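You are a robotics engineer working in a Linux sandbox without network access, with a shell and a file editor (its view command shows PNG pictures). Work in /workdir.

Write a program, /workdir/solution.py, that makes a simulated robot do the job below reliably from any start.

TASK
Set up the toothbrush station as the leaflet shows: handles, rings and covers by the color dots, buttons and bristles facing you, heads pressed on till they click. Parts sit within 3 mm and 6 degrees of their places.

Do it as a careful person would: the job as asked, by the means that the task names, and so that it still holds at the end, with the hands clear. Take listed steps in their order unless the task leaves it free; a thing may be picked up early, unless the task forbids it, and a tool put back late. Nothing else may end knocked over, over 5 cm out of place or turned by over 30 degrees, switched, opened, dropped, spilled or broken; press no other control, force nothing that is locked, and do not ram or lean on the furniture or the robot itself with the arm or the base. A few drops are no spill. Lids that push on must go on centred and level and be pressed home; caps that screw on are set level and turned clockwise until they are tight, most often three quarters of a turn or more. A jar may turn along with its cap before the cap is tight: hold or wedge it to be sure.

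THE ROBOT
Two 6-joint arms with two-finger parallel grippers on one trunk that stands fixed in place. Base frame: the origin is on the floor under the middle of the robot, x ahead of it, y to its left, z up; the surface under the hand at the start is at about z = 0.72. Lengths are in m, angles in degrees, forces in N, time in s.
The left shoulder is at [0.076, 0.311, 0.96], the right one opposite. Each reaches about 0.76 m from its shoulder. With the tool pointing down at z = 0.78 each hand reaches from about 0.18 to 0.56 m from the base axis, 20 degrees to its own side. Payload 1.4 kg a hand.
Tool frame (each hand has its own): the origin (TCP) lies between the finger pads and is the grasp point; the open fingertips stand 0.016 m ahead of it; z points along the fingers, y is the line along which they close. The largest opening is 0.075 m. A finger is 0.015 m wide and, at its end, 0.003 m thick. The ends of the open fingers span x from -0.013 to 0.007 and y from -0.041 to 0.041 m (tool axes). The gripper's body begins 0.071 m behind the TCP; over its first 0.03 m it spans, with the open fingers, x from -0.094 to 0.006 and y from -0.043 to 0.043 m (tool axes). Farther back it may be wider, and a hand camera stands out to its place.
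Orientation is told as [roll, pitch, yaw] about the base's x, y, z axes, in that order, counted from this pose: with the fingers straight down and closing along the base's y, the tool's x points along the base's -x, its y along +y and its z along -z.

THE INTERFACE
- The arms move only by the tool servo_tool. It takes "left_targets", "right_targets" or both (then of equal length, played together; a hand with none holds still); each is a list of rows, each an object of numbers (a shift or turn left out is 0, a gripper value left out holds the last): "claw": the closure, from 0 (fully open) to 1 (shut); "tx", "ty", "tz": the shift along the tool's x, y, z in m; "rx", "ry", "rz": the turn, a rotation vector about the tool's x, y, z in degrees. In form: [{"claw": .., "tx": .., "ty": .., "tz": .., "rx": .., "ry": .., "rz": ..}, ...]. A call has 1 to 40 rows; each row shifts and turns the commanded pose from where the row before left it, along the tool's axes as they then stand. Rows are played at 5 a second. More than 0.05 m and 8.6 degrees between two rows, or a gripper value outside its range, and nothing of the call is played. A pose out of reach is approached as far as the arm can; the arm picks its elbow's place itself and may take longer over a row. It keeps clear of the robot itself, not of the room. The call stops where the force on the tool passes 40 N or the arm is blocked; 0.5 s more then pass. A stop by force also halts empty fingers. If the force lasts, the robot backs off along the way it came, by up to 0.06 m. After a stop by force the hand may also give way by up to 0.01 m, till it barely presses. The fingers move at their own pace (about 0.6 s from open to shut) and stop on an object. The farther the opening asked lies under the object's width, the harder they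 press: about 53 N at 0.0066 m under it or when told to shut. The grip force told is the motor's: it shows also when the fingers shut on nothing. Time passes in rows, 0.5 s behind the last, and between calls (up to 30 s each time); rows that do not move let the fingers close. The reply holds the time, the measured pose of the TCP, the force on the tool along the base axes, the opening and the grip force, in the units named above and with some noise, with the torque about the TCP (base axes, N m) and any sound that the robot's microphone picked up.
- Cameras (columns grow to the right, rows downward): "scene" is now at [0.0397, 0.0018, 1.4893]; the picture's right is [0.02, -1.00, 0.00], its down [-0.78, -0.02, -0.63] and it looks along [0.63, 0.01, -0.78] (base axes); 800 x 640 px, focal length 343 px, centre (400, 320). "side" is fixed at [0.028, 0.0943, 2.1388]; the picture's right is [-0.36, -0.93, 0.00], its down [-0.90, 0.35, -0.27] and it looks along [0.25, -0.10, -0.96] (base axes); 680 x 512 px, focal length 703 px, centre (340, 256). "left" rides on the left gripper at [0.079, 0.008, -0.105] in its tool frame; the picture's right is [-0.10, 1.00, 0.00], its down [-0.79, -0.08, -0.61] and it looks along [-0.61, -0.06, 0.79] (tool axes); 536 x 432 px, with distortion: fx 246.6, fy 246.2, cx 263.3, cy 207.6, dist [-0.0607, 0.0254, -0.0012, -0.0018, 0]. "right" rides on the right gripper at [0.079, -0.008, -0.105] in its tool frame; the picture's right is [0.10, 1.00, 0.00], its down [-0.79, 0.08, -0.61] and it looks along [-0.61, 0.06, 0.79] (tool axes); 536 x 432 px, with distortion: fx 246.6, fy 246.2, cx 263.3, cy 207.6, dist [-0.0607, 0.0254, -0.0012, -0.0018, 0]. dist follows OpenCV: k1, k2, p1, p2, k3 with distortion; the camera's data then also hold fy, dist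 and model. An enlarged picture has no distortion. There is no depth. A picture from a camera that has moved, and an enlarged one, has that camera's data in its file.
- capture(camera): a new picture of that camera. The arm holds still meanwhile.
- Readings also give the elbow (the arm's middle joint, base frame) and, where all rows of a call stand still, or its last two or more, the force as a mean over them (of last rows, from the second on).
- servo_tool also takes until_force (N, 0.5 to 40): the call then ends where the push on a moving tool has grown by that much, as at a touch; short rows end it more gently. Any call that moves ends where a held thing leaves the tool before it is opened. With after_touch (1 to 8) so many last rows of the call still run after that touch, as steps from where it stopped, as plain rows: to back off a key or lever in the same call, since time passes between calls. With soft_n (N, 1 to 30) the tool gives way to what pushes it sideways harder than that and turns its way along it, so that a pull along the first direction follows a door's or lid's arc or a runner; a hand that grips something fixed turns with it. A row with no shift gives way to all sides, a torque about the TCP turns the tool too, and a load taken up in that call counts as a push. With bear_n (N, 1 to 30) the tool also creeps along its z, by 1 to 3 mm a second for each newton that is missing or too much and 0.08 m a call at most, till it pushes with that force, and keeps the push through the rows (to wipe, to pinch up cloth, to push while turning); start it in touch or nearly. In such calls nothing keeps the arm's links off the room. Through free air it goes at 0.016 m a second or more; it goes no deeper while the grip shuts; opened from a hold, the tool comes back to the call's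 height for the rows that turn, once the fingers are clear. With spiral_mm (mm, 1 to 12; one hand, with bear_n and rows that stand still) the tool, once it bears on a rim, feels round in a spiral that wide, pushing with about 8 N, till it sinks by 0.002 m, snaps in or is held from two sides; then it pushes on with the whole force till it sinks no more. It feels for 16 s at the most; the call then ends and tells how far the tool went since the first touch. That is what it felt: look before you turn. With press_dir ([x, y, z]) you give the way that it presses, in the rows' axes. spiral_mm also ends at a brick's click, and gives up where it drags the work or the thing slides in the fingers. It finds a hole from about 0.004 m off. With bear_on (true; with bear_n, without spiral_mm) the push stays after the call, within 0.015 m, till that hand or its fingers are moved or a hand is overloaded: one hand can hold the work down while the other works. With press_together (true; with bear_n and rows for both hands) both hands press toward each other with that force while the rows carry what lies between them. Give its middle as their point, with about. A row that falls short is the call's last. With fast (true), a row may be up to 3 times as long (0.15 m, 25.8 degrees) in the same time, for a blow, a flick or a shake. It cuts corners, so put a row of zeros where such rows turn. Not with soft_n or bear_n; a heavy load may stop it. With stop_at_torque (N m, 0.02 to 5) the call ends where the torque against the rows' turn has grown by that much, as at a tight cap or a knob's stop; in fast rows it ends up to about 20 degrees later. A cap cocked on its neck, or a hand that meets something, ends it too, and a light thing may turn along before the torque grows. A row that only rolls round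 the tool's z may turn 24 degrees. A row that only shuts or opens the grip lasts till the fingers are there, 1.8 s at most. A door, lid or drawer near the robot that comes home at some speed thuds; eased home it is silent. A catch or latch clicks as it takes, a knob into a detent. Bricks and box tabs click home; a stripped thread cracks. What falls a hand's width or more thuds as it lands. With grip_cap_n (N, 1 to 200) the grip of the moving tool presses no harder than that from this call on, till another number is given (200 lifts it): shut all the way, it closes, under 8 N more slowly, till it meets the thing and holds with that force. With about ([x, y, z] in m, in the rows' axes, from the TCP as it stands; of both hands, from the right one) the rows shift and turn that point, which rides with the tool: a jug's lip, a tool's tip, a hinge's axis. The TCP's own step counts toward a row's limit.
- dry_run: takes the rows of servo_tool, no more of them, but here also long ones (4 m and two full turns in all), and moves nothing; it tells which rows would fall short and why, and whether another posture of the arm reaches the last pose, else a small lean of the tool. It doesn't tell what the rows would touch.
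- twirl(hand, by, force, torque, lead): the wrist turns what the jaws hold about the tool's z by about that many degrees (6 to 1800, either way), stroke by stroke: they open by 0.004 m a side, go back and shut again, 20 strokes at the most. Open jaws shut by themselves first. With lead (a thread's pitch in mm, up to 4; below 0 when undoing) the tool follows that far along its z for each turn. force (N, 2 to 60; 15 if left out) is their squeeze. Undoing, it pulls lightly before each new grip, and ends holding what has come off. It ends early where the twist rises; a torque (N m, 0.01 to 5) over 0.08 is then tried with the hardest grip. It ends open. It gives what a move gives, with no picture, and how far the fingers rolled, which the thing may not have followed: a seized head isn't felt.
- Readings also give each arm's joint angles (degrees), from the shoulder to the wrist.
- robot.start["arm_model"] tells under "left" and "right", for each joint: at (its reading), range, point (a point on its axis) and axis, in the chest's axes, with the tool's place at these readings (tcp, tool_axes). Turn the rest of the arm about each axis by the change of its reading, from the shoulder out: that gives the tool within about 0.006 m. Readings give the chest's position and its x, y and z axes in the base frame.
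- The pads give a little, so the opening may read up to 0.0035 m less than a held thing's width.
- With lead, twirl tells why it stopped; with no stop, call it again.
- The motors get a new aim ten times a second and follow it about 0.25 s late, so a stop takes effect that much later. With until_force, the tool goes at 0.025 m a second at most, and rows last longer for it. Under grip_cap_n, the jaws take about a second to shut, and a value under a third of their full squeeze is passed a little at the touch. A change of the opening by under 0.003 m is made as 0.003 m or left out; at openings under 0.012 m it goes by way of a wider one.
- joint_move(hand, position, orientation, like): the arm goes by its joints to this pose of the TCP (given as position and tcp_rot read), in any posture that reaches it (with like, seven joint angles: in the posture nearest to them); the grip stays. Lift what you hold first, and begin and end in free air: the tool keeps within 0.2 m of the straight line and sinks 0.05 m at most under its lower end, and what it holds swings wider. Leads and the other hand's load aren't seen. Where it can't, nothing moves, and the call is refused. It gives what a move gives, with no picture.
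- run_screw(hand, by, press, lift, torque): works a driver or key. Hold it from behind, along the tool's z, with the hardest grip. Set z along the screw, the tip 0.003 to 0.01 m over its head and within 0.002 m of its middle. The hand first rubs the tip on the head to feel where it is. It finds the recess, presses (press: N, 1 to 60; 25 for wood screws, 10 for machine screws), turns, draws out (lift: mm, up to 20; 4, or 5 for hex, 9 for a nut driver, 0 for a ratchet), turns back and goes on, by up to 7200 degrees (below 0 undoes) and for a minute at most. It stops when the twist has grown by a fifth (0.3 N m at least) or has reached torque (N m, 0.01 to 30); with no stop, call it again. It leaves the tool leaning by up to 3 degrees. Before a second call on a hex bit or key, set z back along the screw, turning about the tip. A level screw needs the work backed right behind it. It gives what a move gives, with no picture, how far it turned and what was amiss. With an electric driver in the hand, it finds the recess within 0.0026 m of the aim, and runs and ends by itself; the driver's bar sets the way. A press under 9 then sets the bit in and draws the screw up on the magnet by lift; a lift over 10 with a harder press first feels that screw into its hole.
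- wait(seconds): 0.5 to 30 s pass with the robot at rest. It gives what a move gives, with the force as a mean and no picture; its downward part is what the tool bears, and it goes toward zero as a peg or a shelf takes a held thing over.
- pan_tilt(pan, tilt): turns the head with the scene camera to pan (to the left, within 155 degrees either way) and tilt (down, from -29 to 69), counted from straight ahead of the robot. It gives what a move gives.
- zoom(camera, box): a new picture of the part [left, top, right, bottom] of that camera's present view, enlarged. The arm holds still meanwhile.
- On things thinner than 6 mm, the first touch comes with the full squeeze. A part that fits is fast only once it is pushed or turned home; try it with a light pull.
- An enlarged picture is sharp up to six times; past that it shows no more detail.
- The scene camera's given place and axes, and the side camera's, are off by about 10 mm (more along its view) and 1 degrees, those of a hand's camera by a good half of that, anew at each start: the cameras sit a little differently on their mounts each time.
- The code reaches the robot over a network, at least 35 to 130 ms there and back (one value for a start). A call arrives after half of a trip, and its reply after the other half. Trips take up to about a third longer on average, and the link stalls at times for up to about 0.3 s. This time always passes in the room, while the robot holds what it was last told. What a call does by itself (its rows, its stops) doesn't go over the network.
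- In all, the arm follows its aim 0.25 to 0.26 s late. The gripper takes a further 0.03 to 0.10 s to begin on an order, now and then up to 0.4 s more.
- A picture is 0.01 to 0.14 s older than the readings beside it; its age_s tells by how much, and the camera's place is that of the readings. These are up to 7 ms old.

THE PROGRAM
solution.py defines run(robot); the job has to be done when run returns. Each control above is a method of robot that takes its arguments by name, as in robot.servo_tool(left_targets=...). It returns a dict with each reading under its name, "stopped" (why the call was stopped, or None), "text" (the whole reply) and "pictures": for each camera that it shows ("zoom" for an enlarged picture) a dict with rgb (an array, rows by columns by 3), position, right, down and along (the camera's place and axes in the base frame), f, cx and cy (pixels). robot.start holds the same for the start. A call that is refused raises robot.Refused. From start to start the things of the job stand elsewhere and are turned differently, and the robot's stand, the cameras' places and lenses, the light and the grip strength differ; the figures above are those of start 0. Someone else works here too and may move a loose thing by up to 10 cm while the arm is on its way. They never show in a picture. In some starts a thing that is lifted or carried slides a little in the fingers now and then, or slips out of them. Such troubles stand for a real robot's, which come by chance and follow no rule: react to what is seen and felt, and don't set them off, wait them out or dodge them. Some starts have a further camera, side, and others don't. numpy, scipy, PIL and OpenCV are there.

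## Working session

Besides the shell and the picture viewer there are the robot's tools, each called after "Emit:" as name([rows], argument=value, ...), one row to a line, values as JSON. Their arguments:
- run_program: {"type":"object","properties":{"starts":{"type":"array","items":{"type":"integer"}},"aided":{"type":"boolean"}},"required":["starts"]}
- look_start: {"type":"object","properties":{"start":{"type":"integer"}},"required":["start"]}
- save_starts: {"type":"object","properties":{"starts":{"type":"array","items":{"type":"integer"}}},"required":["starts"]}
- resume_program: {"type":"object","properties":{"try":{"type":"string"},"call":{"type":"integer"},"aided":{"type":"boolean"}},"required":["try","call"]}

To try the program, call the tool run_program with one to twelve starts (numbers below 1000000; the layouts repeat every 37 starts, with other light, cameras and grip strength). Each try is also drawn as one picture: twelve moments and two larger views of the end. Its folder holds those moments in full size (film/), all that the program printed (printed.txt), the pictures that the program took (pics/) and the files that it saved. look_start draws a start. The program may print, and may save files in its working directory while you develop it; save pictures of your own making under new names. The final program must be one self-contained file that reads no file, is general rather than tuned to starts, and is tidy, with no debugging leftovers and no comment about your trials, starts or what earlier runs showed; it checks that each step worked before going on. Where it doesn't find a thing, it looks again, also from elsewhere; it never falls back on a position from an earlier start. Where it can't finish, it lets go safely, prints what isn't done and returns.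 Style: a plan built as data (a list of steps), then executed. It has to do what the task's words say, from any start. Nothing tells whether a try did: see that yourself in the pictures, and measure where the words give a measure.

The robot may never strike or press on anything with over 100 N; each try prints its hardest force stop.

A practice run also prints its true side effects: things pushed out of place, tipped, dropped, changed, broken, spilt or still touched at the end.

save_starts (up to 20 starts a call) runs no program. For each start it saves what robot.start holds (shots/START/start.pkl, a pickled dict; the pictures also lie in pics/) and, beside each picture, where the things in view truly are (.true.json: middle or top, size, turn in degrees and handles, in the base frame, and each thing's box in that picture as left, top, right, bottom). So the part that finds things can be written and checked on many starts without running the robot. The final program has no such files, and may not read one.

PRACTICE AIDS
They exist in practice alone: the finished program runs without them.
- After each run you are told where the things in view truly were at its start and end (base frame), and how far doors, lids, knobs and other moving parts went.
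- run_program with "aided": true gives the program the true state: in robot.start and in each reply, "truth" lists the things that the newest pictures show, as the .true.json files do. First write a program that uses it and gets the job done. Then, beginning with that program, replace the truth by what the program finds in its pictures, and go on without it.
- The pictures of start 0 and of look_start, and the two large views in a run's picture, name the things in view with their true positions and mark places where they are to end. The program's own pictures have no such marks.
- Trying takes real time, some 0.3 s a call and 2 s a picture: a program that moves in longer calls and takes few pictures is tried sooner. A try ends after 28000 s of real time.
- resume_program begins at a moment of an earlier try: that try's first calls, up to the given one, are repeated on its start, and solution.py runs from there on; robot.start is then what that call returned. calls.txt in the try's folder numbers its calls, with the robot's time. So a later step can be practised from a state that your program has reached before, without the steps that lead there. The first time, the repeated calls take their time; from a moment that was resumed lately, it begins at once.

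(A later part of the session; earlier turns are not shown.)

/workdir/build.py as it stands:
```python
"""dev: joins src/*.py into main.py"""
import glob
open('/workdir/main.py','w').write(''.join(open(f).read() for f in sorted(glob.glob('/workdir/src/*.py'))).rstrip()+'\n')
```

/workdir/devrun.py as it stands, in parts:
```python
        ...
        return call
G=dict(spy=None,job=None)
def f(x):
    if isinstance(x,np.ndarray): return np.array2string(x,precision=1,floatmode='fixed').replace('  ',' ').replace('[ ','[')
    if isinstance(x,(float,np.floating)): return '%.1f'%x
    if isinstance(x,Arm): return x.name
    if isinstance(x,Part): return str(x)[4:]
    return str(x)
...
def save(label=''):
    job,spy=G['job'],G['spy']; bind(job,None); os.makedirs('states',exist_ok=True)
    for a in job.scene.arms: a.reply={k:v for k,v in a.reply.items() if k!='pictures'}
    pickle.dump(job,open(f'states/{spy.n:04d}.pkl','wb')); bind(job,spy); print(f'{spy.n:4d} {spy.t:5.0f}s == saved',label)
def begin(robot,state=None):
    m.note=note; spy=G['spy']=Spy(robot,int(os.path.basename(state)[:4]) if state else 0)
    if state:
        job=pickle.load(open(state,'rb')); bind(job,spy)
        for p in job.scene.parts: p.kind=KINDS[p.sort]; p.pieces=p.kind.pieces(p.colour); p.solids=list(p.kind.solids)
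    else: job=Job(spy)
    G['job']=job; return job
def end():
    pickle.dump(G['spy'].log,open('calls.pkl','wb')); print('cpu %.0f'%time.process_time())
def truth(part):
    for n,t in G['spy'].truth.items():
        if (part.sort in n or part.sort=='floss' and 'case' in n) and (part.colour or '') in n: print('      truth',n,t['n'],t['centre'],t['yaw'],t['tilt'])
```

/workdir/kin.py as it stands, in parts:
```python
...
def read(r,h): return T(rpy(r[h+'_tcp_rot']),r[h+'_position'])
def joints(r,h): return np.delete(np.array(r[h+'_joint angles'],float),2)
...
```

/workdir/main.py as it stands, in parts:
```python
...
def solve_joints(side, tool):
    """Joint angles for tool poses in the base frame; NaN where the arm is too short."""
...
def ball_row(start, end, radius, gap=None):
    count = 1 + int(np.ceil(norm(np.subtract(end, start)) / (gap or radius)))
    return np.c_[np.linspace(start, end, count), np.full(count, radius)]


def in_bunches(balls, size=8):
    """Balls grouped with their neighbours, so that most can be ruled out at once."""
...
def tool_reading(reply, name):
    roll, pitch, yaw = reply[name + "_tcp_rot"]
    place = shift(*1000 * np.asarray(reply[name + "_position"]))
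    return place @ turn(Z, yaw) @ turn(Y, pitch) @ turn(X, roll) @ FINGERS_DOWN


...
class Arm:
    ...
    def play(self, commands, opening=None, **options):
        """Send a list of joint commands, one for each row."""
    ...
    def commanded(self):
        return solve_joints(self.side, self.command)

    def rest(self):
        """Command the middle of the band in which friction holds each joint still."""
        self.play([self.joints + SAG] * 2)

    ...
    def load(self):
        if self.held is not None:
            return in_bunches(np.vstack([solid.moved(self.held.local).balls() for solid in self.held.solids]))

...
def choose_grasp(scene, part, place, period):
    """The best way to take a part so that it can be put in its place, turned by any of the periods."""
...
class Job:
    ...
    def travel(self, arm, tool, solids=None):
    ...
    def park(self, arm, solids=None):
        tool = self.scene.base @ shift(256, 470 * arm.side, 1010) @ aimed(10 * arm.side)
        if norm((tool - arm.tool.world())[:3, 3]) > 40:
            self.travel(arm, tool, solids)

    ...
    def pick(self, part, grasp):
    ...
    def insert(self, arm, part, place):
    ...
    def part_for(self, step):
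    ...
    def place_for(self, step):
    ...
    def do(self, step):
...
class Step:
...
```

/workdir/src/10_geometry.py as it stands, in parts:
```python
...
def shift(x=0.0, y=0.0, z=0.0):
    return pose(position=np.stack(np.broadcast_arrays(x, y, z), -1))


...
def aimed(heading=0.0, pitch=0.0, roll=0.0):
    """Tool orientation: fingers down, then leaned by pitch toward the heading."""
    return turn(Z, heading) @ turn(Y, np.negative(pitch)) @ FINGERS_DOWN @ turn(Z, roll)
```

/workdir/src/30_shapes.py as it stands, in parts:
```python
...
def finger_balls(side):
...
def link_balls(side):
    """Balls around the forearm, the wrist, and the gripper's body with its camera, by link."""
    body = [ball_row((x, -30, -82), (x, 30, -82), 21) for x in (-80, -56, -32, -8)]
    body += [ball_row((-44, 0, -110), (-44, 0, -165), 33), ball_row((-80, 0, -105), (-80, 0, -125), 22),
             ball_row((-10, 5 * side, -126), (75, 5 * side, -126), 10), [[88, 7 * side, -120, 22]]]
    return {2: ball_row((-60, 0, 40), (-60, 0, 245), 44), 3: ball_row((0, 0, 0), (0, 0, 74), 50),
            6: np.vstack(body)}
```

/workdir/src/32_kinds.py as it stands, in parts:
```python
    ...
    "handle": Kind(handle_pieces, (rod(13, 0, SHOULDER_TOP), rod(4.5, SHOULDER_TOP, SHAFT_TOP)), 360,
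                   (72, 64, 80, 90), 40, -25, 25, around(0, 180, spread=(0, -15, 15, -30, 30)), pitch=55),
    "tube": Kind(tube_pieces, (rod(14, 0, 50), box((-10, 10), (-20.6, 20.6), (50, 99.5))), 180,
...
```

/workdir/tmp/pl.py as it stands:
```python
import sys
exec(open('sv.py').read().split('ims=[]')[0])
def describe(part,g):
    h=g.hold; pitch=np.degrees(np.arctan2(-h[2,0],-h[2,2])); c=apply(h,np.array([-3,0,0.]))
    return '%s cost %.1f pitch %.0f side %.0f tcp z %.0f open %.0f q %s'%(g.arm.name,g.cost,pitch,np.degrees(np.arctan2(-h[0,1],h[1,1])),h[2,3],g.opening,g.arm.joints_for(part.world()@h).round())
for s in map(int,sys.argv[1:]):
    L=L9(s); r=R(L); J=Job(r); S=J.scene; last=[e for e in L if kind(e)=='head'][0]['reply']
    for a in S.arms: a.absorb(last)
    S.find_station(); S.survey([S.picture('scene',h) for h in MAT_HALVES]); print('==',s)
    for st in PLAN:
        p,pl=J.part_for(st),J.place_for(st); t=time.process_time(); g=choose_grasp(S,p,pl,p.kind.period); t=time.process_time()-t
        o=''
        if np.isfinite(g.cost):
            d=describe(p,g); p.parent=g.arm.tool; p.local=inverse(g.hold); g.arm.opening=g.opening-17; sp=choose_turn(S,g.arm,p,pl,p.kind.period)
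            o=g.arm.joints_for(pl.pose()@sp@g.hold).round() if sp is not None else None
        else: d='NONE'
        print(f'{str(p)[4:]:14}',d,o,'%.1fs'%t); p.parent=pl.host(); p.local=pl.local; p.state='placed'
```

```bash
cd /workdir && python - <<'E'
import re
p='src/30_shapes.py'; s=open(p).read()
a=s.index('    body = [ball_row((x, -30, -82)'); b=s.index('    return {2: ball_row')
s=s[:a]+'''    body = [ball_row((x, -35, -79.5), (x, 35, -79.5), 10.5, 12) for x in np.linspace(-86, -2, 8)]
    body += [ball_row((-44, 0, -108), (-44, 0, -165), 31, 15), ball_row((-77, -7, -101), (-77, 7, -101), 18),
             ball_row((-14, 5 * side, -122), (72, 5 * side, -122), 7), [[86, 7 * side, -116, 19]]]
'''+s[b:]
open(p,'w').write(s)
p='devrun.py'; s=open(p).read()
s=s.replace("G=dict(spy=None,job=None)","G=dict(spy=None,job=None,out=None)\n_print=print\ndef print(*a): _print(*a,file=G['out'],flush=True)")
s=s.replace("    m.note=note; spy=","    G['out']=open('log.txt','w'); m.note=note; spy=")
s=s.replace("        for p in job.scene.parts: p.kind=","        for a in job.scene.arms: a.link_bunches={k:in_bunches(b) for k,b in link_balls(a.side).items()}; a.finger_bunches=[in_bunches(finger_balls(k)) for k in (1,-1)]\n        for p in job.scene.parts: p.kind=")
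open(p,'w').write(s)
E
python build.py && cd tmp && python pl.py 0 5 2>&1 | tail -45; cat ../runs/011_start0/printed.txt | head -40
```

```text
== 0
blue handle    right cost 19.9 pitch 70 side 15 tcp z 65 open 43 q [-4. 59. 80. 62. 81. -7.] [ 55.  47. 118. -49. 128.  16.] 0.1s
green handle   left cost 6.2 pitch 70 side -0 tcp z 73 open 43 q [-3. 61. 75. 64. 89. -4.] [ 53.  41. 127. -47. 138.  24.] 0.1s
pink handle    NONE  0.1s
yellow handle  right cost 6.2 pitch 70 side -0 tcp z 65 open 43 q [-9. 59. 79. 62. 92. -8.] [ 40.  38. 147. -70. 127.  16.] 0.1s
blue ring      left cost 2.7 pitch 20 side -0 tcp z 14 open 37 q [16. 64. 62. 35. 95. 15.] [32. 31. 93. 36. 90.  1.] 0.1s
green ring     right cost 2.8 pitch 20 side -0 tcp z 14 open 37 q [ 5. 59. 73. 29. 92.  5.] [ 39.  41.  77.  43.  86. -10.] 0.1s
pink ring      right cost 3.0 pitch 20 side -0 tcp z 14 open 37 q [11. 60. 69. 31. 94. 11.] [34. 33. 90. 38. 95. 13.] 0.1s
yellow ring    left cost 3.9 pitch 30 side -0 tcp z 12 open 37 q [11. 54. 86. 11. 95.  9.] [ 47.  50.  63.  37.  83. -12.] 0.1s
blue head      left cost 3.3 pitch 20 side -15 tcp z 22 open 31 q [11. 48. 95. 18. 88. -5.] [32. 31. 90. 40. 96. 16.] 0.1s
green head     left cost 3.4 pitch 20 side 15 tcp z 22 open 31 q [ 19.  51.  88.  24. 100.  30.] [ 40.  43.  70.  56. 106.  53.] 0.1s
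pink head      right cost 3.9 pitch 20 side -0 tcp z 22 open 32 q [13. 47. 95. 18. 95. 13.] [ 35.  33.  85.  45. 101.  33.] 0.1s
yellow head    right cost 2.5 pitch 10 side -0 tcp z 23 open 32 q [ 5. 53. 83. 34. 91.  5.] [25. 34. 83. 54. 94. 26.] 0.1s
blue cover     right cost 2.5 pitch 30 side -15 tcp z 22 open 42 q [-3. 51. 91.  9. 96. 10.] [ 43.  40.  69.  42.  84. -10.] 0.1s
green cover    left cost 2.4 pitch 20 side 15 tcp z 23 open 42 q [ 2. 50. 89. 22. 96. 16.] [ 37.  37.  70.  54.  84. -17.] 0.1s
pink cover     left cost 2.6 pitch 30 side -0 tcp z 22 open 42 q [-3. 51. 90.  9. 88. -2.] [ 41.  39.  69.  45.  76. -26.] 0.1s
yellow cover   right cost 2.1 pitch 20 side -0 tcp z 23 open 42 q [-3. 47. 96. 17. 89. -2.] [26. 23. 92. 45. 92.  6.] 0.1s
floss          right cost 9.2 pitch 30 side -90 tcp z 47 open 33 q [ 26.  61.  62.  39.  65. -54.] [ 40.  38. 106.  15.  67. -46.] 0.1s
tube           left cost 3.2 pitch 40 side 180 tcp z 50 open 58 q [  8.  21. 140.   3.  53. -65.] [ 45.  26. 131.  -9. 117.  37.] 0.1s
cup            right cost 5.0 pitch 30 side 30 tcp z 49 open 57 q [ 16.  53.  79.  19.  83. -12.] [ 34.  23. 134.  -4. 102.  22.] 0.1s
timer          right cost 1.7 pitch 40 side 30 tcp z 68 open 37 q [ 10.  13. 150. -21.  77. -15.] [ 45.  23. 132.  -9. 112.  28.] 0.3s
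== 5
blue handle    NONE  0.1s
green handle   left cost 8.4 pitch 70 side -0 tcp z 65 open 43 q [-15.  50.  92.  58.  92. -14.] [ 50.  31. 148. -59. 137.  23.] 0.1s
pink handle    NONE  0.0s
yellow handle  right cost 9.5 pitch 70 side -0 tcp z 64 open 43 q [ 2. 49. 94. 56. 89.  0.] [ 55.  33. 140. -51. 139.  25.] 0.1s
blue ring      left cost 2.4 pitch 10 side -0 tcp z 15 open 37 q [ 8. 57. 69. 44. 91.  8.] [25. 23. 99. 48. 91.  5.] 0.1s
green ring     right cost 2.8 pitch 20 side -0 tcp z 14 open 37 q [15. 51. 82. 27. 95. 14.] [ 49.  46.  63.  51.  86. -11.] 0.1s
pink ring      right cost 2.7 pitch 20 side -0 tcp z 14 open 37 q [21. 55. 75. 31. 97. 19.] [ 43.  35.  82.  44.  84. -16.] 0.1s
yellow ring    left cost 2.7 pitch 20 side -15 tcp z 14 open 37 q [  1.  47.  90.  24.  85. -13.] [ 45.  38.  76.  47.  83. -19.] 0.1s
blue head      left cost 3.5 pitch 20 side -15 tcp z 22 open 31 q [  2.  36. 111.  13.  86. -12.] [ 26.  14. 109.  38.  94.  11.] 0.1s
green head     left cost 2.6 pitch 10 side -45 tcp z 23 open 32 q [ 10.  43.  96.  32.  85. -34.] [ 33.  29.  87.  54.  88. -11.] 0.1s
pink head      right cost 4.0 pitch 20 side 90 tcp z 22 open 32 q [ 21.  47.  89.  37.  71. -70.] [ 42.  38.  73.  55.  75. -47.] 0.1s
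yellow head    right cost 2.4 pitch 10 side 15 tcp z 23 open 31 q [17. 46. 90. 34. 90. -0.] [37. 35. 77. 58. 94. 21.] 0.1s
blue cover     right cost 4.1 pitch 40 side -60 tcp z 21 open 42 q [  5.  52.  85.  23. 125.  58.] [ 51.  38.  71.  33.  77. -16.] 0.1s
green cover    left cost 2.3 pitch 20 side -0 tcp z 23 open 42 q [ -7.  37. 109.  14.  88.  -6.] [ 32.  19.  93.  50.  81. -26.] 0.1s
pink cover     left cost 24.6 pitch 80 side -15 tcp z 18 open 42 q [-31.  70.  53.  51.  72.  58.] [ 43.   7. 152. -60.  99.   2.] 0.0s
yellow cover   right cost 2.1 pitch 20 side -0 tcp z 23 open 42 q [ 8. 43. 96. 20. 93.  6.] [ 37.  24.  86.  51.  85. -13.] 0.1s
floss          left cost 21.9 pitch 0 side -90 tcp z 52 open 33 q [ 28.  48.  80.  51.  90. -55.] [ 44.  33. 106.  41.  90. -45.] 0.1s
tube           left cost 5.1 pitch 30 side 180 tcp z 59 open 58 q [ -2.   9. 143.   6.  70. -41.] [ 36.   9. 142.   4. 107.  32.] 0.1s
cup            left cost 5.9 pitch 30 side -45 tcp z 49 open 57 q [ 22.  47.  86.  19.  79. -20.] [ 57.  33. 108.  15. 110.  38.] 0.1s
timer          NONE  0.1s
  11     4s parts blue handle [-6, -274, -17] tilt 90; green handle [-6, 341, -18] tilt 90; pink handle [-6, 276, -17] tilt 90; yellow handle [-6, -341, -17] tilt 90; tube [-61, 211, 20]; cup [171, -113, -7]; floss [127, -1, -5]; timer [-24, -193, 5]; blue cover [165, -315, -14]; green cover [125, 311, -14]; pink cover [165, 345, -14]; yellow cover [110, -295, -14]; head [103, 232, 3]; head [103, -180, 3]; head [103, -232, 3]; head [103, 180, 3]; blue ring [172, 180, -19]; green ring [172, -232, -19]; pink ring [172, -180, -19]; yellow ring [172, 232, -19]
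  11     4s travel left 28 40.0
  18    24s camera left [-4.2 0.9 1.6 0.4 0.4 -0.2] [np.float64(0.92), np.float64(0.98), np.float64(0.95), np.float64(0.95)]
  19    24s   look st 0.98/1402 mat 0.55/527 | tool [2.8 -5.5 13.2 0.1 -0.9 -0.8]
  19    24s travel left 28 32.0
  21    27s   look st 0.99/1406 mat 1.00/266 | tool [1.0 0.7 0.5 -0.1 0.3 0.1]
  21    27s travel left 28 32.6
  23    30s   look st 0.98/1302 mat 0.47/604 | tool [-1.3 -0.8 -0.4 0.0 -0.0 0.1]
  23    30s travel left 28 40.0
  24    35s travel right 28 40.0
  31    43s camera right [2.5 0.1 7.4 -0.2 0.2 -0.5] [np.float64(0.99), np.float64(0.87), np.float64(0.92), np.float64(0.93)]
  32    43s   look st 1.00/1338 mat 0.53/545 | tool [9.8 -11.5 12.8 -0.4  3.0 -2.9]
  32    43s travel right 28 22.9
  34    47s   look st 1.00/1408 mat 0.96/299 | tool [0.0 -2.3 2.6 0.8 0.1 -0.5]
  34    47s travel right 28 23.8
  36    50s   look st 1.00/1283 mat 0.47/652 | tool [-0.3 1.1 0.1 -0.1 -0.3 0.1]
  36    50s travel right 28 40.0
  37    55s == saved prepared
  37    55s travel left 28 40.0
  38    60s travel right 28 40.0
  43    66s travel right 28 40.0
  48    72s travel right 28 40.0
  53    76s travel right 28 40.0
  58    84s travel right 28 40.0
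  63    92s travel right 28 40.0
  64    98s travel left 28 40.0
cpu 13
```

```bash
cd /workdir && cat > solution.py <<'E'
import sys; sys.path.insert(0,'/workdir')
from devrun import *
def run(robot):
    job=begin(robot,'/workdir/runs/011_start0/states/0037.pkl'); S=job.scene
    try:
        for st in (Step('handle','green'),Step('ring','green'),Step('head','green'),Step('cover','green')):
            job.do(st); truth(job.part_for(st)); save(str(st))
    except Exception: print(traceback.format_exc())
    finally: end()
E
```

```text
(no output)
```

Emit:
resume_program(try="011_start0", call=37, aided=true)

```text
start 0: the program ran to its end; ended at 148 s after 82 calls; force stops 0; side effects: none; picture: runs/012_start0/film.png
truly, at the start (base frame, m): blue toothbrush handle middle [0.4, -0.294, 0.745], turned -90.0 degrees; blue name ring middle [0.579, 0.16, 0.743], turned -90.0 degrees; blue bristle cover middle [0.572, -0.335, 0.747], turned 139.0 degrees; green toothbrush handle middle [0.401, 0.321, 0.745], turned -90.0 degrees; green name ring middle [0.579, -0.252, 0.743], turned -90.0 degrees; green bristle cover middle [0.532, 0.291, 0.747], turned 0.0 degrees; pink toothbrush handle middle [0.401, 0.256, 0.745], turned -90.0 degrees; pink name ring middle [0.579, -0.2, 0.743], turned -90.0 degrees; pink bristle cover middle [0.572, 0.325, 0.747], turned -90.0 degrees; yellow toothbrush handle middle [0.4, -0.36, 0.745], turned -90.0 degrees; yellow name ring middle [0.579, 0.212, 0.743], turned -90.0 degrees; yellow bristle cover middle [0.517, -0.315, 0.747], turned -90.0 degrees; small toothpaste tube middle [0.346, 0.191, 0.781], turned -169.0 degrees; purple floss case middle [0.531, -0.022, 0.757], turned -96.0 degrees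; red sand timer middle [0.383, -0.213, 0.767], turned -122.0 degrees; teal rinse cup middle [0.578, -0.133, 0.756], turned -176.0 degrees
truly, at the end (base frame, m): blue toothbrush handle middle [0.4, -0.294, 0.745], turned -90.0 degrees; blue name ring middle [0.579, 0.16, 0.743], turned -90.0 degrees; blue bristle cover middle [0.572, -0.335, 0.747], turned 139.0 degrees; green toothbrush handle middle [0.437, 0.011, 0.813], turned -89.0 degrees; green name ring middle [0.579, -0.252, 0.743], turned -90.0 degrees; green bristle cover middle [0.532, 0.291, 0.747], turned 0.0 degrees; pink toothbrush handle middle [0.4, 0.256, 0.745], turned -90.0 degrees; pink name ring middle [0.579, -0.2, 0.743], turned -90.0 degrees; pink bristle cover middle [0.572, 0.325, 0.747], turned -90.0 degrees; yellow toothbrush handle middle [0.401, -0.361, 0.745], turned -90.0 degrees; yellow name ring middle [0.579, 0.212, 0.743], turned -90.0 degrees; yellow bristle cover middle [0.517, -0.315, 0.747], turned -90.0 degrees; small toothpaste tube middle [0.346, 0.191, 0.781], turned -169.0 degrees; purple floss case middle [0.531, -0.022, 0.757], turned -96.0 degrees; red sand timer middle [0.383, -0.213, 0.767], turned -122.0 degrees; teal rinse cup middle [0.578, -0.133, 0.756], turned -176.0 degrees
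```

```bash
cd /workdir && cat runs/012_start0/log.txt; ls runs/012_start0/looks
```

```text
  37     0s GRASP green handle left cost 6.7 pitch 70 side -0 z 73 open 43 cpu 0
  38    56s travel left 28 33.8
  40    60s   look green handle 0.95/431 | tool [-2.9 0.2 1.0 -0.5 -0.4 -0.2] green handle [-0.3 1.4 -1.5 0.0 -0.0 -0.5]
  40    60s     settle [-4.2 -1.2 -0.3 -0.4 -0.6 -0.4] [-0.0, -0.0, 0.61, 0.79, 0.43, -0.35]
  41    61s     settle [0.5 -0.9 0.3 -0.5 0.2 -0.1] [-0.0, -0.15, -0.0, -0.16, 0.22, -0.19]
  44    66s   look green handle 0.88/416 | tool [-0.1 -0.2 -0.3 -0.2 -0.0 0.0] green handle [0.1 0.3 -0.1 -0.1 0.0 -0.1]
  44    66s     settle [0.3 -2.6 -0.7 -0.1 -0.1 0.1] [-0.0, -0.0, -0.0, -0.13, 0.49, -0.0]
  45    67s     settle [-1.0 -0.4 -0.9 -0.5 -0.3 0.1] [-0.0, -0.0, 0.2, -0.0, -0.0, -0.22]
  46    68s     settle [-0.5 -0.4 -0.4 -0.5 -0.3 0.2] [-0.0, -0.0, -0.0, 0.08, -0.0, -0.16]
  47    70s     settle [-0.5 -0.2 -0.4 -0.5 -0.3 0.2] [-0.0, -0.0, -0.0, 0.08, -0.0, -0.08]
  48    71s     settle [-0.2 -0.1 -0.4 -0.5 -0.2 0.2] [-0.0, -0.0, -0.0, -0.0, -0.0, -0.0]
  50    73s gripped green handle 23.1 36.8
  52    75s   look green handle 0.87/338 | tool [0.0 0.0 0.0 0.0 0.0 0.0] green handle [-0.5 -0.6 0.1 -0.8 0.0 0.9]
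  52    75s travel left 28 16.0
  55    83s   look st 0.94/923 green handle 0.88/350 | tool [2.0 2.3 0.4 0.3 0.3 0.8] green handle [-0.1 0.1 -0.0 0.1 0.1 0.0]
  55    83s     settle [-7.8 9.0 -1.6 1.4 1.2 -0.6] [-0.0, -0.44, -0.83, -0.61, 0.29, 0.4]
  56    84s     settle [-4.3 2.8 -0.9 0.7 0.9 -0.5] [-0.0, -0.5, -0.0, -0.82, 0.43, -0.0]
  57    85s     settle [-3.6 2.8 -0.8 0.6 0.8 -0.4] [-0.0, -0.42, -0.0, -0.69, 0.36, 0.16]
  59    88s     settle [-11.6 14.1 -2.5  1.3  1.1  0.0] [-0.0, 0.48, -0.0, -2.52, -0.0, -0.0]
  60    90s     settle [-9.3 9.3 -1.2 0.7 0.7 -0.1] [-0.0, 0.52, -0.0, -2.02, -0.0, -0.36]
  61    91s     settle [-7.5 8.6 -0.6 0.5 0.5 -0.1] [-0.0, 0.49, -0.0, -1.64, -0.0, -0.11]
  62    92s     settle [-2.8 3.5 0.4 -0.0 -0.1 -0.1] [-0.0, 0.3, -0.0, -0.63, -0.0, -0.0]
  63    93s     settle [-2.6 1.4 -0.1 -0.1 -0.1 -0.2] [-0.0, 0.19, -0.0, -0.55, -0.0, -0.29]
  64    94s     settle [-1.4 2.7 -0.6 0.2 -0.1 -0.3] [-0.0, -0.0, -0.0, -0.29, -0.0, 0.19]
  65    95s     settle [-1.5 0.1 -0.5 -0.2 -0.2 -0.2] [-0.0, -0.0, -0.0, -0.3, -0.0, -0.27]
  66    96s     settle [-1.1 2.5 -0.5 0.2 -0.1 -0.3] [-0.0, -0.0, -0.0, -0.24, -0.0, 0.2]
  69    98s   look st 0.92/655 green handle 0.91/200 | tool [0.1 -0.1 -0.1 -0.1 -0.0 0.0] green handle [-0.3 0.2 0.0 0.2 0.2 0.0]
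  69    98s     settle [-2.5 2.2 -0.5 0.2 0.0 -0.2] [-0.0, -0.0, -0.0, -0.44, -0.0, -0.0]
  70    99s     settle [-2.2 2.2 -0.5 0.2 0.0 -0.0] [-0.0, -0.0, -0.0, -0.42, -0.0, -0.0]
  71   100s     settle [-2.5 1.6 -0.5 0.2 0.0 -0.0] [-0.0, -0.0, -0.0, -0.48, -0.0, -0.18]
  72   101s     settle [-1.9 2.3 -0.4 0.2 -0.1 -0.0] [-0.0, -0.0, -0.0, -0.4, -0.0, -0.0]
  73   102s     settle [-2.4 0.9 -0.5 0.2 -0.1 -0.2] [-0.0, -0.0, -0.0, -0.46, -0.0, -0.29]
  74   104s     settle [-1.9 0.7 -0.0 0.3 -0.2 -0.3] [-0.0, -0.0, -0.0, -0.32, -0.0, -0.17]
  75   105s     settle [-0.7 2.3 0.0 0.3 -0.2 -0.3] [-0.0, -0.0, -0.0, -0.13, -0.0, 0.28]
  76   106s     settle [-1.8 -0.2 0.1 0.1 -0.2 -0.1] [-0.0, -0.0, -0.0, -0.29, -0.0, -0.31]
  79   107s   look st 0.92/640 green handle 0.92/202 | tool [-0.1 0.2 0.1 -0.0 0.0 0.1] green handle [-0.1 0.1 0.0 0.1 0.0 -0.0]
  79   107s     settle [-1.6 2.7 0.1 0.6 -0.2 -0.3] [-0.0, 0.14, -0.0, -0.35, -0.0, 0.16]
  80   108s     settle [-1.8 1.4 -0.0 0.4 -0.1 -0.3] [-0.0, -0.0, -0.0, -0.29, -0.0, -0.0]
  81   110s     settle [-1.2 2.0 -0.0 0.4 -0.1 -0.2] [-0.0, -0.0, -0.0, -0.22, -0.0, 0.15]
  82   111s     settle [-1.0 1.4 -0.0 0.2 -0.1 -0.1] [-0.0, -0.0, -0.0, -0.22, -0.0, -0.0]
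  83   112s     settle [-1.3 1.2 0.0 0.2 -0.1 -0.3] [-0.0, -0.0, -0.0, -0.23, -0.0, -0.0]
  84   113s     settle [-1.3 0.9 0.0 0.2 -0.1 -0.3] [-0.0, -0.0, -0.0, -0.19, -0.0, -0.0]
  85   114s     settle [-1.8 0.2 -0.1 0.2 -0.1 -0.3] [-0.0, -0.0, -0.0, -0.31, -0.0, -0.25]
  86   116s     settle [-1.5 1.9 0.0 0.4 -0.2 -0.3] [-0.0, -0.0, -0.0, -0.31, -0.0, -0.0]
  89   117s   look st 0.93/644 green handle 0.92/200 | tool [0.1 -0.1 -0.1 0.0 0.0 0.0] green handle [-0.0 0.1 -0.0 0.1 0.0 -0.0]
  89   117s     settle [-1.8 1.6 -0.1 0.5 -0.1 -0.3] [-0.0, -0.0, -0.0, -0.31, -0.0, -0.0]
  90   118s     settle [-1.5 2.2 -0.1 0.5 -0.1 -0.3] [-0.0, -0.0, -0.0, -0.27, -0.0, 0.13]
  91   120s     settle [-2.1 1.2 -0.1 0.5 -0.1 -0.3] [-0.0, -0.0, -0.0, -0.36, -0.0, -0.13]
  92   121s     settle [-2.1 1.1 -0.1 0.5 -0.1 -0.4] [-0.0, -0.0, -0.0, -0.36, -0.0, -0.14]
  93   122s     settle [-1.5 2.1 -0.1 0.5 -0.1 -0.2] [-0.0, -0.0, -0.0, -0.27, -0.0, 0.13]
  94   123s     settle [-2.1 -0.1 -0.0 0.3 -0.1 -0.3] [-0.0, 0.15, -0.0, -0.37, 0.2, -0.0]
  95   124s     settle [-1.8 -0.3 -0.7 0.4 -0.1 -0.2] [-0.0, -0.0, -0.0, -0.28, 0.18, -0.0]
  96   125s     settle [-2.1 -0.8 -0.7 0.3 -0.1 -0.3] [-0.0, -0.0, -0.0, -0.3, 0.24, -0.0]
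  99   126s   look st 0.93/652 green handle 0.92/200 | tool [0.3 0.2 0.0 -0.0 0.0 0.0] green handle [-0.0 0.1 -0.0 0.1 0.0 -0.0]
  99   126s     settle [-1.6 1.4 -0.7 0.5 -0.1 -0.0] [-0.0, -0.0, -0.0, -0.3, -0.0, -0.0]
 100   128s     settle [-1.5 1.5 -0.8 0.5 -0.1 -0.1] [-0.0, -0.0, -0.0, -0.31, -0.0, -0.0]
 101   129s     settle [-1.5 1.2 -0.8 0.5 -0.1 -0.1] [-0.0, -0.0, -0.0, -0.28, -0.0, -0.0]
 102   130s     settle [-1.0 1.0 -0.6 0.5 -0.2 -0.0] [-0.0, -0.0, -0.0, -0.21, -0.0, -0.0]
 103   131s     settle [-1.0 1.3 -0.6 0.5 -0.2 -0.0] [-0.0, -0.0, -0.0, -0.24, -0.0, -0.0]
 104   133s     settle [-1.0 1.0 -0.6 0.5 -0.2 -0.0] [-0.0, -0.0, -0.0, -0.21, -0.0, -0.0]
 105   134s     settle [-1.3 0.6 -0.6 0.4 -0.2 -0.1] [-0.0, -0.0, -0.0, -0.27, -0.0, -0.14]
 106   135s     settle [-0.7 2.4 -0.6 0.6 -0.1 -0.0] [-0.0, -0.0, -0.0, -0.19, -0.0, 0.26]
 109   136s   look st 0.91/668 green handle 0.91/199 | tool [-0.1 -0.5 -0.5 0.1 0.0 0.1] green handle [0.0 0.1 -0.0 0.1 -0.1 -0.0]
 109   136s lined up green handle [-0.4 -0.0 1.4 0.5 -0.1 -0.0]
 110   138s lowered green handle [-1.0 0.1 -1.4 0.6 0.0 -0.1]
 112   138s   look st 0.92/688 green handle 0.97/176 | tool [0.0 0.3 0.2 -0.0 0.0 -0.0] green handle [-0.1 0.0 -0.0 0.1 0.1 -0.0]
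 112   138s seen green handle [-0.9 0.4 -1.5 0.7 0.1 -0.1]
 113   141s seated green handle [-0.1 -0.8 3.0 0.7 0.0 -0.0] [-1.8, 1.8, 2.9]
 119   148s   look st 0.95/1253 green handle 0.84/511 | tool [-0.1 0.6 0.4 -0.1 -0.1 0.1] green handle [1.3 0.4 -0.2 -0.7 -0.3 0.5]
 119   148s placed green handle [1.2 -0.5 3.1 -0.1 -0.3 0.5]
      truth green toothbrush handle 119 [0.437, 0.011, 0.813] -89.0 0
 119   148s == saved Step(sort='handle', colour='green')
 119   148s GRASP green ring left cost inf pitch -100 side -0 z 4 open 37 cpu 3
Traceback (most recent call last):
  File "solution.py", line 7, in run
    job.do(st); truth(job.part_for(st)); save(str(st))
    ~~~~~~^^^^
  File "/workdir/main.py", line 1735, in do
    raise Trouble(f"no way to take {part}")
main.Trouble: no way to take the green ring

cpu 3
0040_0.jpg
0044_0.jpg
0052_0.jpg
0055_0.jpg
0055_1.jpg
0069_0.jpg
0069_1.jpg
0079_0.jpg
0079_1.jpg
0089_0.jpg
0089_1.jpg
0099_0.jpg
0099_1.jpg
0109_0.jpg
0109_1.jpg
0112_0.jpg
0112_1.jpg
0119_0.jpg
0119_1.jpg
```

View /workdir/runs/012_start0/film.png

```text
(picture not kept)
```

```bash
cd /workdir && head -c 600 runs/012_start0/calls.txt; echo; sed -n '58,64p' runs/012_start0/calls.txt | cut -c1-400; python - <<'E'
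import pickle,numpy as np
np.set_printoptions(suppress=True,linewidth=200,precision=2)
L=pickle.load(open('runs/012_start0/calls.pkl','rb'))
print(L[20][3]['text'])
import sys; sys.path.insert(0,'.')
from main import *
q0=None
for n,name,kw,r in L:
    if name=='servo_tool' and 52<n<115:
        q=solve_joints(1,tool_reading(r,'left')); print(n,q,(q-q0) if q0 is not None else '',r['left_contact_force'],r['left_torque']); q0=q
E
```

```text
1 0.1 s capture
2 0.1 s capture
3 0.9 s joint_move
4 1.7 s joint_move
5 2.9 s pan_tilt
6 3.9 s wait
7 4.0 s capture
8 4.0 s zoom
9 4.4 s zoom
10 4.6 s zoom
11 4.7 s zoom
12 19.1 s servo_tool
13 20.2 s servo_tool
14 21.2 s servo_tool
15 21.2 s zoom
16 22.6 s servo_tool
17 23.6 s servo_tool
18 23.6 s zoom
19 23.7 s zoom
20 26.6 s servo_tool
21 26.6 s zoom
22 30.4 s servo_tool
23 30.4 s zoom
24 35.0 s servo_tool
25 39.2 s servo_tool
26 40.4 s servo_tool
27 41.4 s servo_tool
28 41.4 s zoom
29 42.4 s servo_tool
30 43.4 s servo_tool
31 43.4 s zoom
32 43.5 s zoom
33 46.6 s servo_tool
34 46.6 s zoom
3
58 86.4 s servo_tool
59 88.3 s servo_tool
60 89.5 s servo_tool
61 90.7 s servo_tool
62 91.8 s servo_tool
63 93.0 s servo_tool
64 94.1 s servo_tool
time_s: 86.4
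left_position: [0.4277, 0.0115, 0.8444]
left_tcp_rot: [8.3, -68.6, -8.3]
left_contact_force: [-0.5, -0.1, -1.4]
left_torque: [0.0, 0.01, -0.01]
left_grip_width: 0.0231
left_finger_force: 35.5
left_joint angles: [52.0, 31.0, 0.0, 125.5, -34.0, 137.7, 22.0]
left_elbow: [0.1559, 0.177, 1.186]
right_position: [0.2607, -0.4721, 1.0245]
right_tcp_rot: [-2.5, -2.1, -12.8]
right_contact_force: [-0.5, 0.3, 0.0]
right_torque: [-0.02, 0.0, 0.01]
right_grip_width: 0.0603
right_finger_force: 0.1
right_joint angles: [-36.0, 5.0, 0.0, 88.9, 83.1, 91.5, -23.2]
right_elbow: [0.0951, -0.3248, 1.223]
left joints allow a turn about the tool's z of: [140.0, -90.0]
chest position: [0.0, -0.0, 0.96]
chest axes: [[1.0, 0.0, 0.0], [0.0, 1.0, 0.0], [0.0, 0.0, 1.0]]
head pan, tilt: [0.0, 62.1]
53 [ 52.    31.15 126.18 -33.89 137.28  21.3 ]  [0.1, 0.3, -0.4] [0.03, 0.08, -0.01]
56 [ 52.01  31.08 125.55 -33.86 137.27  21.88] [ 0.01 -0.08 -0.63  0.03 -0.01  0.58] [0.4, -0.7, -2.2] [-0.02, 0.0, -0.02]
57 [ 52.03  31.03 125.55 -34.02 137.45  21.81] [ 0.02 -0.04  0.   -0.16  0.18 -0.07] [0.3, 0.2, -0.7] [0.0, -0.02, -0.02]
58 [ 51.95  31.05 125.53 -34.08 137.77  22.01] [-0.08  0.01 -0.02 -0.07  0.32  0.2 ] [-0.5, -0.1, -1.4] [0.0, 0.01, -0.01]
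59 [ 52.23  32.74 126.11 -36.05 138.34  22.09] [ 0.28  1.7   0.58 -1.96  0.58  0.08] [-1.1, 1.0, -1.1] [0.05, 0.03, -0.01]
60 [ 52.25  32.72 126.09 -36.62 138.24  22.05] [ 0.02 -0.02 -0.02 -0.57 -0.11 -0.03] [0.0, -0.3, -0.5] [0.0, 0.01, 0.0]
61 [ 52.22  32.73 126.08 -36.9  138.25  22.  ] [-0.03  0.01 -0.01 -0.28  0.02 -0.05] [-0.4, 1.4, -0.3] [-0.02, 0.01, 0.02]
62 [ 52.24  32.96 126.04 -37.94 138.32  21.83] [ 0.02  0.23 -0.04 -1.03  0.07 -0.17] [0.0, 1.2, -0.4] [-0.04, -0.03, 0.03]
63 [ 52.26  33.09 126.06 -38.14 138.23  21.84] [ 0.02  0.14  0.02 -0.2  -0.09  0.01] [0.0, 0.8, -1.1] [-0.02, -0.01, -0.01]
64 [ 52.24  33.25 126.07 -38.33 138.26  21.57] [-0.03  0.16  0.01 -0.2   0.03 -0.27] [-1.0, 1.1, -0.2] [0.0, 0.0, 0.03]
65 [ 52.26  33.26 126.11 -38.49 138.25  21.86] [ 0.03  0.01  0.04 -0.15 -0.01  0.29] [0.1, 1.0, -1.2] [-0.05, -0.04, -0.02]
66 [ 52.23  33.25 126.03 -38.3  138.26  21.57] [-0.03 -0.01 -0.08  0.19  0.01 -0.29] [0.5, 1.4, -1.1] [-0.04, -0.01, 0.01]
67 [ 52.22  33.24 126.04 -38.29 138.22  21.7 ] [-0.01 -0.01  0.01  0.01 -0.04  0.14] [-0.6, 1.0, -1.1] [-0.03, 0.01, 0.01]
70 [ 52.23  33.26 125.96 -38.17 138.32  21.79] [ 0.01  0.03 -0.08  0.12  0.09  0.09] [0.0, 1.5, -0.7] [-0.04, -0.02, -0.01]
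71 [ 52.26  33.27 125.93 -38.13 138.34  21.81] [ 0.03  0.01 -0.03  0.04  0.03  0.02] [-0.5, 0.5, -0.9] [-0.01, -0.04, 0.0]
72 [ 52.25  33.29 126.02 -38.38 138.37  21.71] [-0.01  0.02  0.09 -0.25  0.03 -0.1 ] [-0.1, 0.1, -0.1] [-0.03, -0.02, 0.02]
73 [ 52.29  33.31 126.03 -38.45 138.31  21.7 ] [ 0.03  0.02  0.02 -0.07 -0.06 -0.01] [0.1, -0.5, -0.9] [-0.05, -0.05, -0.01]
74 [ 52.31  33.3  126.   -38.61 138.31  21.41] [ 0.03 -0.   -0.03 -0.15  0.   -0.29] [-0.7, 1.3, -1.3] [-0.05, -0.04, 0.02]
75 [ 52.22  33.3  126.04 -38.7  138.24  21.3 ] [-0.09 -0.01  0.04 -0.09 -0.07 -0.11] [-1.0, 1.5, -0.7] [-0.02, -0.01, 0.0]
76 [ 52.31  33.28 125.94 -38.47 138.34  21.69] [ 0.08 -0.01 -0.1   0.23  0.11  0.39] [0.3, 0.9, -1.0] [0.0, 0.0, -0.07]
77 [ 52.31  33.3  125.98 -38.6  138.33  21.29] [ 0.    0.02  0.04 -0.13 -0.02 -0.4 ] [0.0, 1.1, -0.8] [-0.02, -0.03, 0.04]
80 [ 52.32  33.33 125.99 -38.61 138.31  21.45] [ 0.01  0.02  0.   -0.01 -0.02  0.15] [-0.8, -0.5, -0.1] [0.0, 0.02, 0.01]
81 [ 52.3   33.34 125.94 -38.53 138.37  21.51] [-0.02  0.02 -0.05  0.08  0.07  0.06] [-0.7, 0.6, -0.6] [-0.01, -0.02, 0.01]
82 [ 52.26  33.32 125.96 -38.54 138.31  21.66] [-0.04 -0.02  0.02 -0.01 -0.07  0.15] [0.1, 0.9, -0.9] [0.01, 0.05, 0.04]
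83 [ 52.25  33.29 126.05 -38.67 138.2   21.6 ] [-0.02 -0.03  0.09 -0.12 -0.11 -0.05] [0.3, 0.4, -0.6] [-0.02, -0.02, 0.06]
84 [ 52.26  33.3  126.03 -38.65 138.21  21.61] [ 0.01  0.01 -0.02  0.02  0.01  0.01] [-0.4, -0.4, 0.0] [-0.03, 0.01, 0.0]
85 [ 52.3   33.32 126.02 -38.63 138.25  21.64] [ 0.04  0.02 -0.01  0.02  0.04  0.03] [-0.1, 0.9, -1.1] [-0.01, -0.01, -0.01]
86 [ 52.29  33.32 126.02 -38.65 138.28  21.42] [-0.01 -0.    0.   -0.02  0.03 -0.22] [-0.9, 0.2, -1.3] [0.0, -0.03, -0.01]
87 [ 52.3   33.34 126.   -38.65 138.29  21.43] [ 0.01  0.03 -0.02 -0.    0.01  0.01] [0.9, 0.0, -0.1] [-0.04, 0.03, 0.0]
90 [ 52.27  33.33 126.03 -38.69 138.26  21.41] [-0.03 -0.01  0.03 -0.04 -0.03 -0.02] [0.9, 0.5, -0.1] [0.0, 0.0, -0.04]
91 [ 52.31  33.34 126.   -38.63 138.3   21.48] [ 0.05  0.01 -0.03  0.05  0.03  0.07] [0.0, 0.4, -1.4] [-0.01, -0.01, 0.01]
92 [ 52.29  33.32 126.06 -38.75 138.19  21.38] [-0.02 -0.02  0.07 -0.12 -0.11 -0.09] [-0.4, -0.2, -1.2] [0.0, -0.02, 0.05]
93 [ 52.29  33.35 125.96 -38.57 138.37  21.5 ] [-0.    0.03 -0.1   0.19  0.18  0.12] [-0.1, -0.3, -0.9] [-0.02, 0.0, 0.02]
94 [ 52.31  33.33 125.99 -38.61 138.26  21.65] [ 0.02 -0.02  0.03 -0.04 -0.11  0.15] [-0.8, -0.4, -0.4] [0.0, 0.02, -0.01]
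95 [ 52.34  33.49 125.96 -38.67 138.39  21.68] [ 0.04  0.17 -0.04 -0.06  0.13  0.03] [0.3, -0.5, -0.4] [0.02, 0.0, -0.04]
96 [ 52.34  33.47 126.02 -38.77 138.29  21.64] [-0.01 -0.02  0.07 -0.1  -0.1  -0.05] [1.1, 0.8, -0.7] [0.0, 0.01, -0.04]
97 [ 52.33  33.46 125.93 -38.56 138.47  21.72] [-0.01 -0.01 -0.09  0.21  0.18  0.08] [0.2, -0.2, -1.3] [0.0, -0.03, 0.0]
100 [ 52.3   33.45 126.02 -38.72 138.35  21.61] [-0.03 -0.01  0.09 -0.16 -0.11 -0.1 ] [0.6, -0.5, -1.0] [0.02, -0.02, 0.01]
101 [ 52.31  33.46 126.   -38.7  138.36  21.62] [ 0.01  0.01 -0.02  0.02  0.01  0.01] [-0.8, 0.3, -0.8] [0.0, 0.0, -0.02]
102 [ 52.34  33.5  125.96 -38.76 138.51  21.67] [ 0.03  0.04 -0.04 -0.06  0.14  0.05] [0.1, 0.2, 0.0] [-0.03, 0.03, -0.01]
103 [ 52.33  33.49 125.98 -38.78 138.5   21.66] [-0.01 -0.01  0.02 -0.02 -0.01 -0.01] [-0.1, -0.4, -0.3] [-0.03, 0.01, 0.01]
104 [ 52.34  33.5  125.96 -38.76 138.51  21.67] [ 0.01  0.01 -0.02  0.02  0.01  0.01] [-0.1, 0.1, -0.9] [-0.02, -0.01, 0.02]
105 [ 52.34  33.48 126.02 -38.86 138.42  21.59] [-0.   -0.02  0.06 -0.1  -0.09 -0.08] [0.6, -1.0, -0.5] [0.0, -0.02, 0.01]
106 [ 52.3   33.47 125.9  -38.57 138.46  21.55] [-0.05 -0.01 -0.12  0.29  0.05 -0.04] [-0.1, 0.7, -0.8] [0.01, -0.04, 0.01]
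107 [ 52.25  33.56 125.97 -38.54 138.44  21.86] [-0.04  0.09  0.07  0.03 -0.02  0.31] [0.4, -0.2, -1.1] [-0.02, -0.04, 0.03]
110 [ 52.29  34.01 126.04 -38.98 138.38  21.76] [ 0.04  0.46  0.08 -0.44 -0.06 -0.1 ] [-1.9, 1.2, -0.4] [-0.02, -0.05, -0.01]
113 [ 52.39  38.34 125.64 -42.93 138.59  21.83] [ 0.1   4.33 -0.4  -3.95  0.21  0.07] [-1.8, 1.8, 2.9] [-0.03, 0.21, -0.05]
114 [ 52.42  38.3  125.64 -42.87 138.61  21.84] [ 0.02 -0.04 -0.    0.06  0.02  0.02] [-1.1, 1.2, 0.1] [-0.04, 0.11, -0.01]
```

```bash
cd /workdir && sed -i 's/(72, 64, 80, 90), 40, -25, 25/(72, 64, 80, 90), 40, -22, 22/' src/32_kinds.py && python build.py && cat > solution.py <<'E'
import sys; sys.path.insert(0,'/workdir')
from devrun import *
def run(robot):
    job=begin(robot,'/workdir/runs/011_start0/states/0037.pkl'); S=job.scene; L=S.arms[0]; out=[]
    def bands(tag):
        for x,y,z,h,p,r in ((-60,300,230,0,0,0),(60,200,230,0,0,0),(60,100,230,-20,35,0),(-40,250,230,0,35,0),(30,30,230,0,70,0),(100,300,230,0,70,0),(60,150,230,-30,90,0),(60,200,260,-20,70,70),(60,200,260,-20,70,-70),(0,-80,260,-20,20,0)):
            try: job.travel(L,shift(x,y,z)@aimed(h,p,r))
            except Trouble as e: print(e); continue
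            q=L.joints.copy(); sg=np.array([1,1,-1,1,1,1])
            for d in (1,-1,1):
                c=q+3*d*sg; L.play(list(np.linspace(L.commanded(),c,8)[1:])+[c])
                out.append((tag,d*sg,c,L.joints.copy(),L.reply['left_contact_force'],L.reply['left_torque'])); print(tag,d,f(L.joints),np.round(c-L.joints,2))
            L.rest()
    try:
        bands(0); job.park(L)
        p,pl=job.part_for(Step('handle','green')),job.place_for(Step('handle','green'))
        job.pick(p,choose_grasp(S,p,pl,360)); save('picked'); bands(1); save('done')
    except Exception: print(traceback.format_exc())
    finally: pickle.dump(out,open('bands.pkl','wb')); end()
E
```

```text
(no output)
```

Emit:
resume_program(try="011_start0", call=37)

```text
start 0: the program ran to its end; ended at 262 s after 97 calls; force stops 0; side effects: tb handle green is still touched; picture: runs/013_start0/film.png
truly, at the start (base frame, m): blue toothbrush handle middle [0.4, -0.294, 0.745], turned -90.0 degrees; blue name ring middle [0.579, 0.16, 0.743], turned -90.0 degrees; blue bristle cover middle [0.572, -0.335, 0.747], turned 139.0 degrees; green toothbrush handle middle [0.401, 0.321, 0.745], turned -90.0 degrees; green name ring middle [0.579, -0.252, 0.743], turned -90.0 degrees; green bristle cover middle [0.532, 0.291, 0.747], turned 0.0 degrees; pink toothbrush handle middle [0.401, 0.256, 0.745], turned -90.0 degrees; pink name ring middle [0.579, -0.2, 0.743], turned -90.0 degrees; pink bristle cover middle [0.572, 0.325, 0.747], turned -90.0 degrees; yellow toothbrush handle middle [0.4, -0.36, 0.745], turned -90.0 degrees; yellow name ring middle [0.579, 0.212, 0.743], turned -90.0 degrees; yellow bristle cover middle [0.517, -0.315, 0.747],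 turned -90.0 degrees; small toothpaste tube middle [0.346, 0.191, 0.781], turned -169.0 degrees; purple floss case middle [0.531, -0.022, 0.757], turned -96.0 degrees; red sand timer middle [0.383, -0.213, 0.767], turned -122.0 degrees; teal rinse cup middle [0.578, -0.133, 0.756], turned -176.0 degrees
truly, at the end (base frame, m): blue toothbrush handle middle [0.4, -0.294, 0.745], turned -90.0 degrees; blue name ring middle [0.579, 0.16, 0.743], turned -90.0 degrees; blue bristle cover middle [0.572, -0.335, 0.747], turned 139.0 degrees; green toothbrush handle middle [0.475, 0.169, 0.998], turned -58.0 degrees; green name ring middle [0.579, -0.252, 0.743], turned -90.0 degrees; green bristle cover middle [0.532, 0.291, 0.747], turned 0.0 degrees; pink toothbrush handle middle [0.4, 0.256, 0.745], turned -90.0 degrees; pink name ring middle [0.579, -0.2, 0.743], turned -90.0 degrees; pink bristle cover middle [0.572, 0.325, 0.747], turned -90.0 degrees; yellow toothbrush handle middle [0.401, -0.361, 0.745], turned -90.0 degrees; yellow name ring middle [0.579, 0.212, 0.743], turned -90.0 degrees; yellow bristle cover middle [0.517, -0.315, 0.747], turned -90.0 degrees; small toothpaste tube middle [0.346, 0.191, 0.781], turned -169.0 degrees; purple floss case middle [0.531, -0.022, 0.757], turned -96.0 degrees; red sand timer middle [0.383, -0.213, 0.767], turned -122.0 degrees; teal rinse cup middle [0.578, -0.133, 0.756], turned -176.0 degrees
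```

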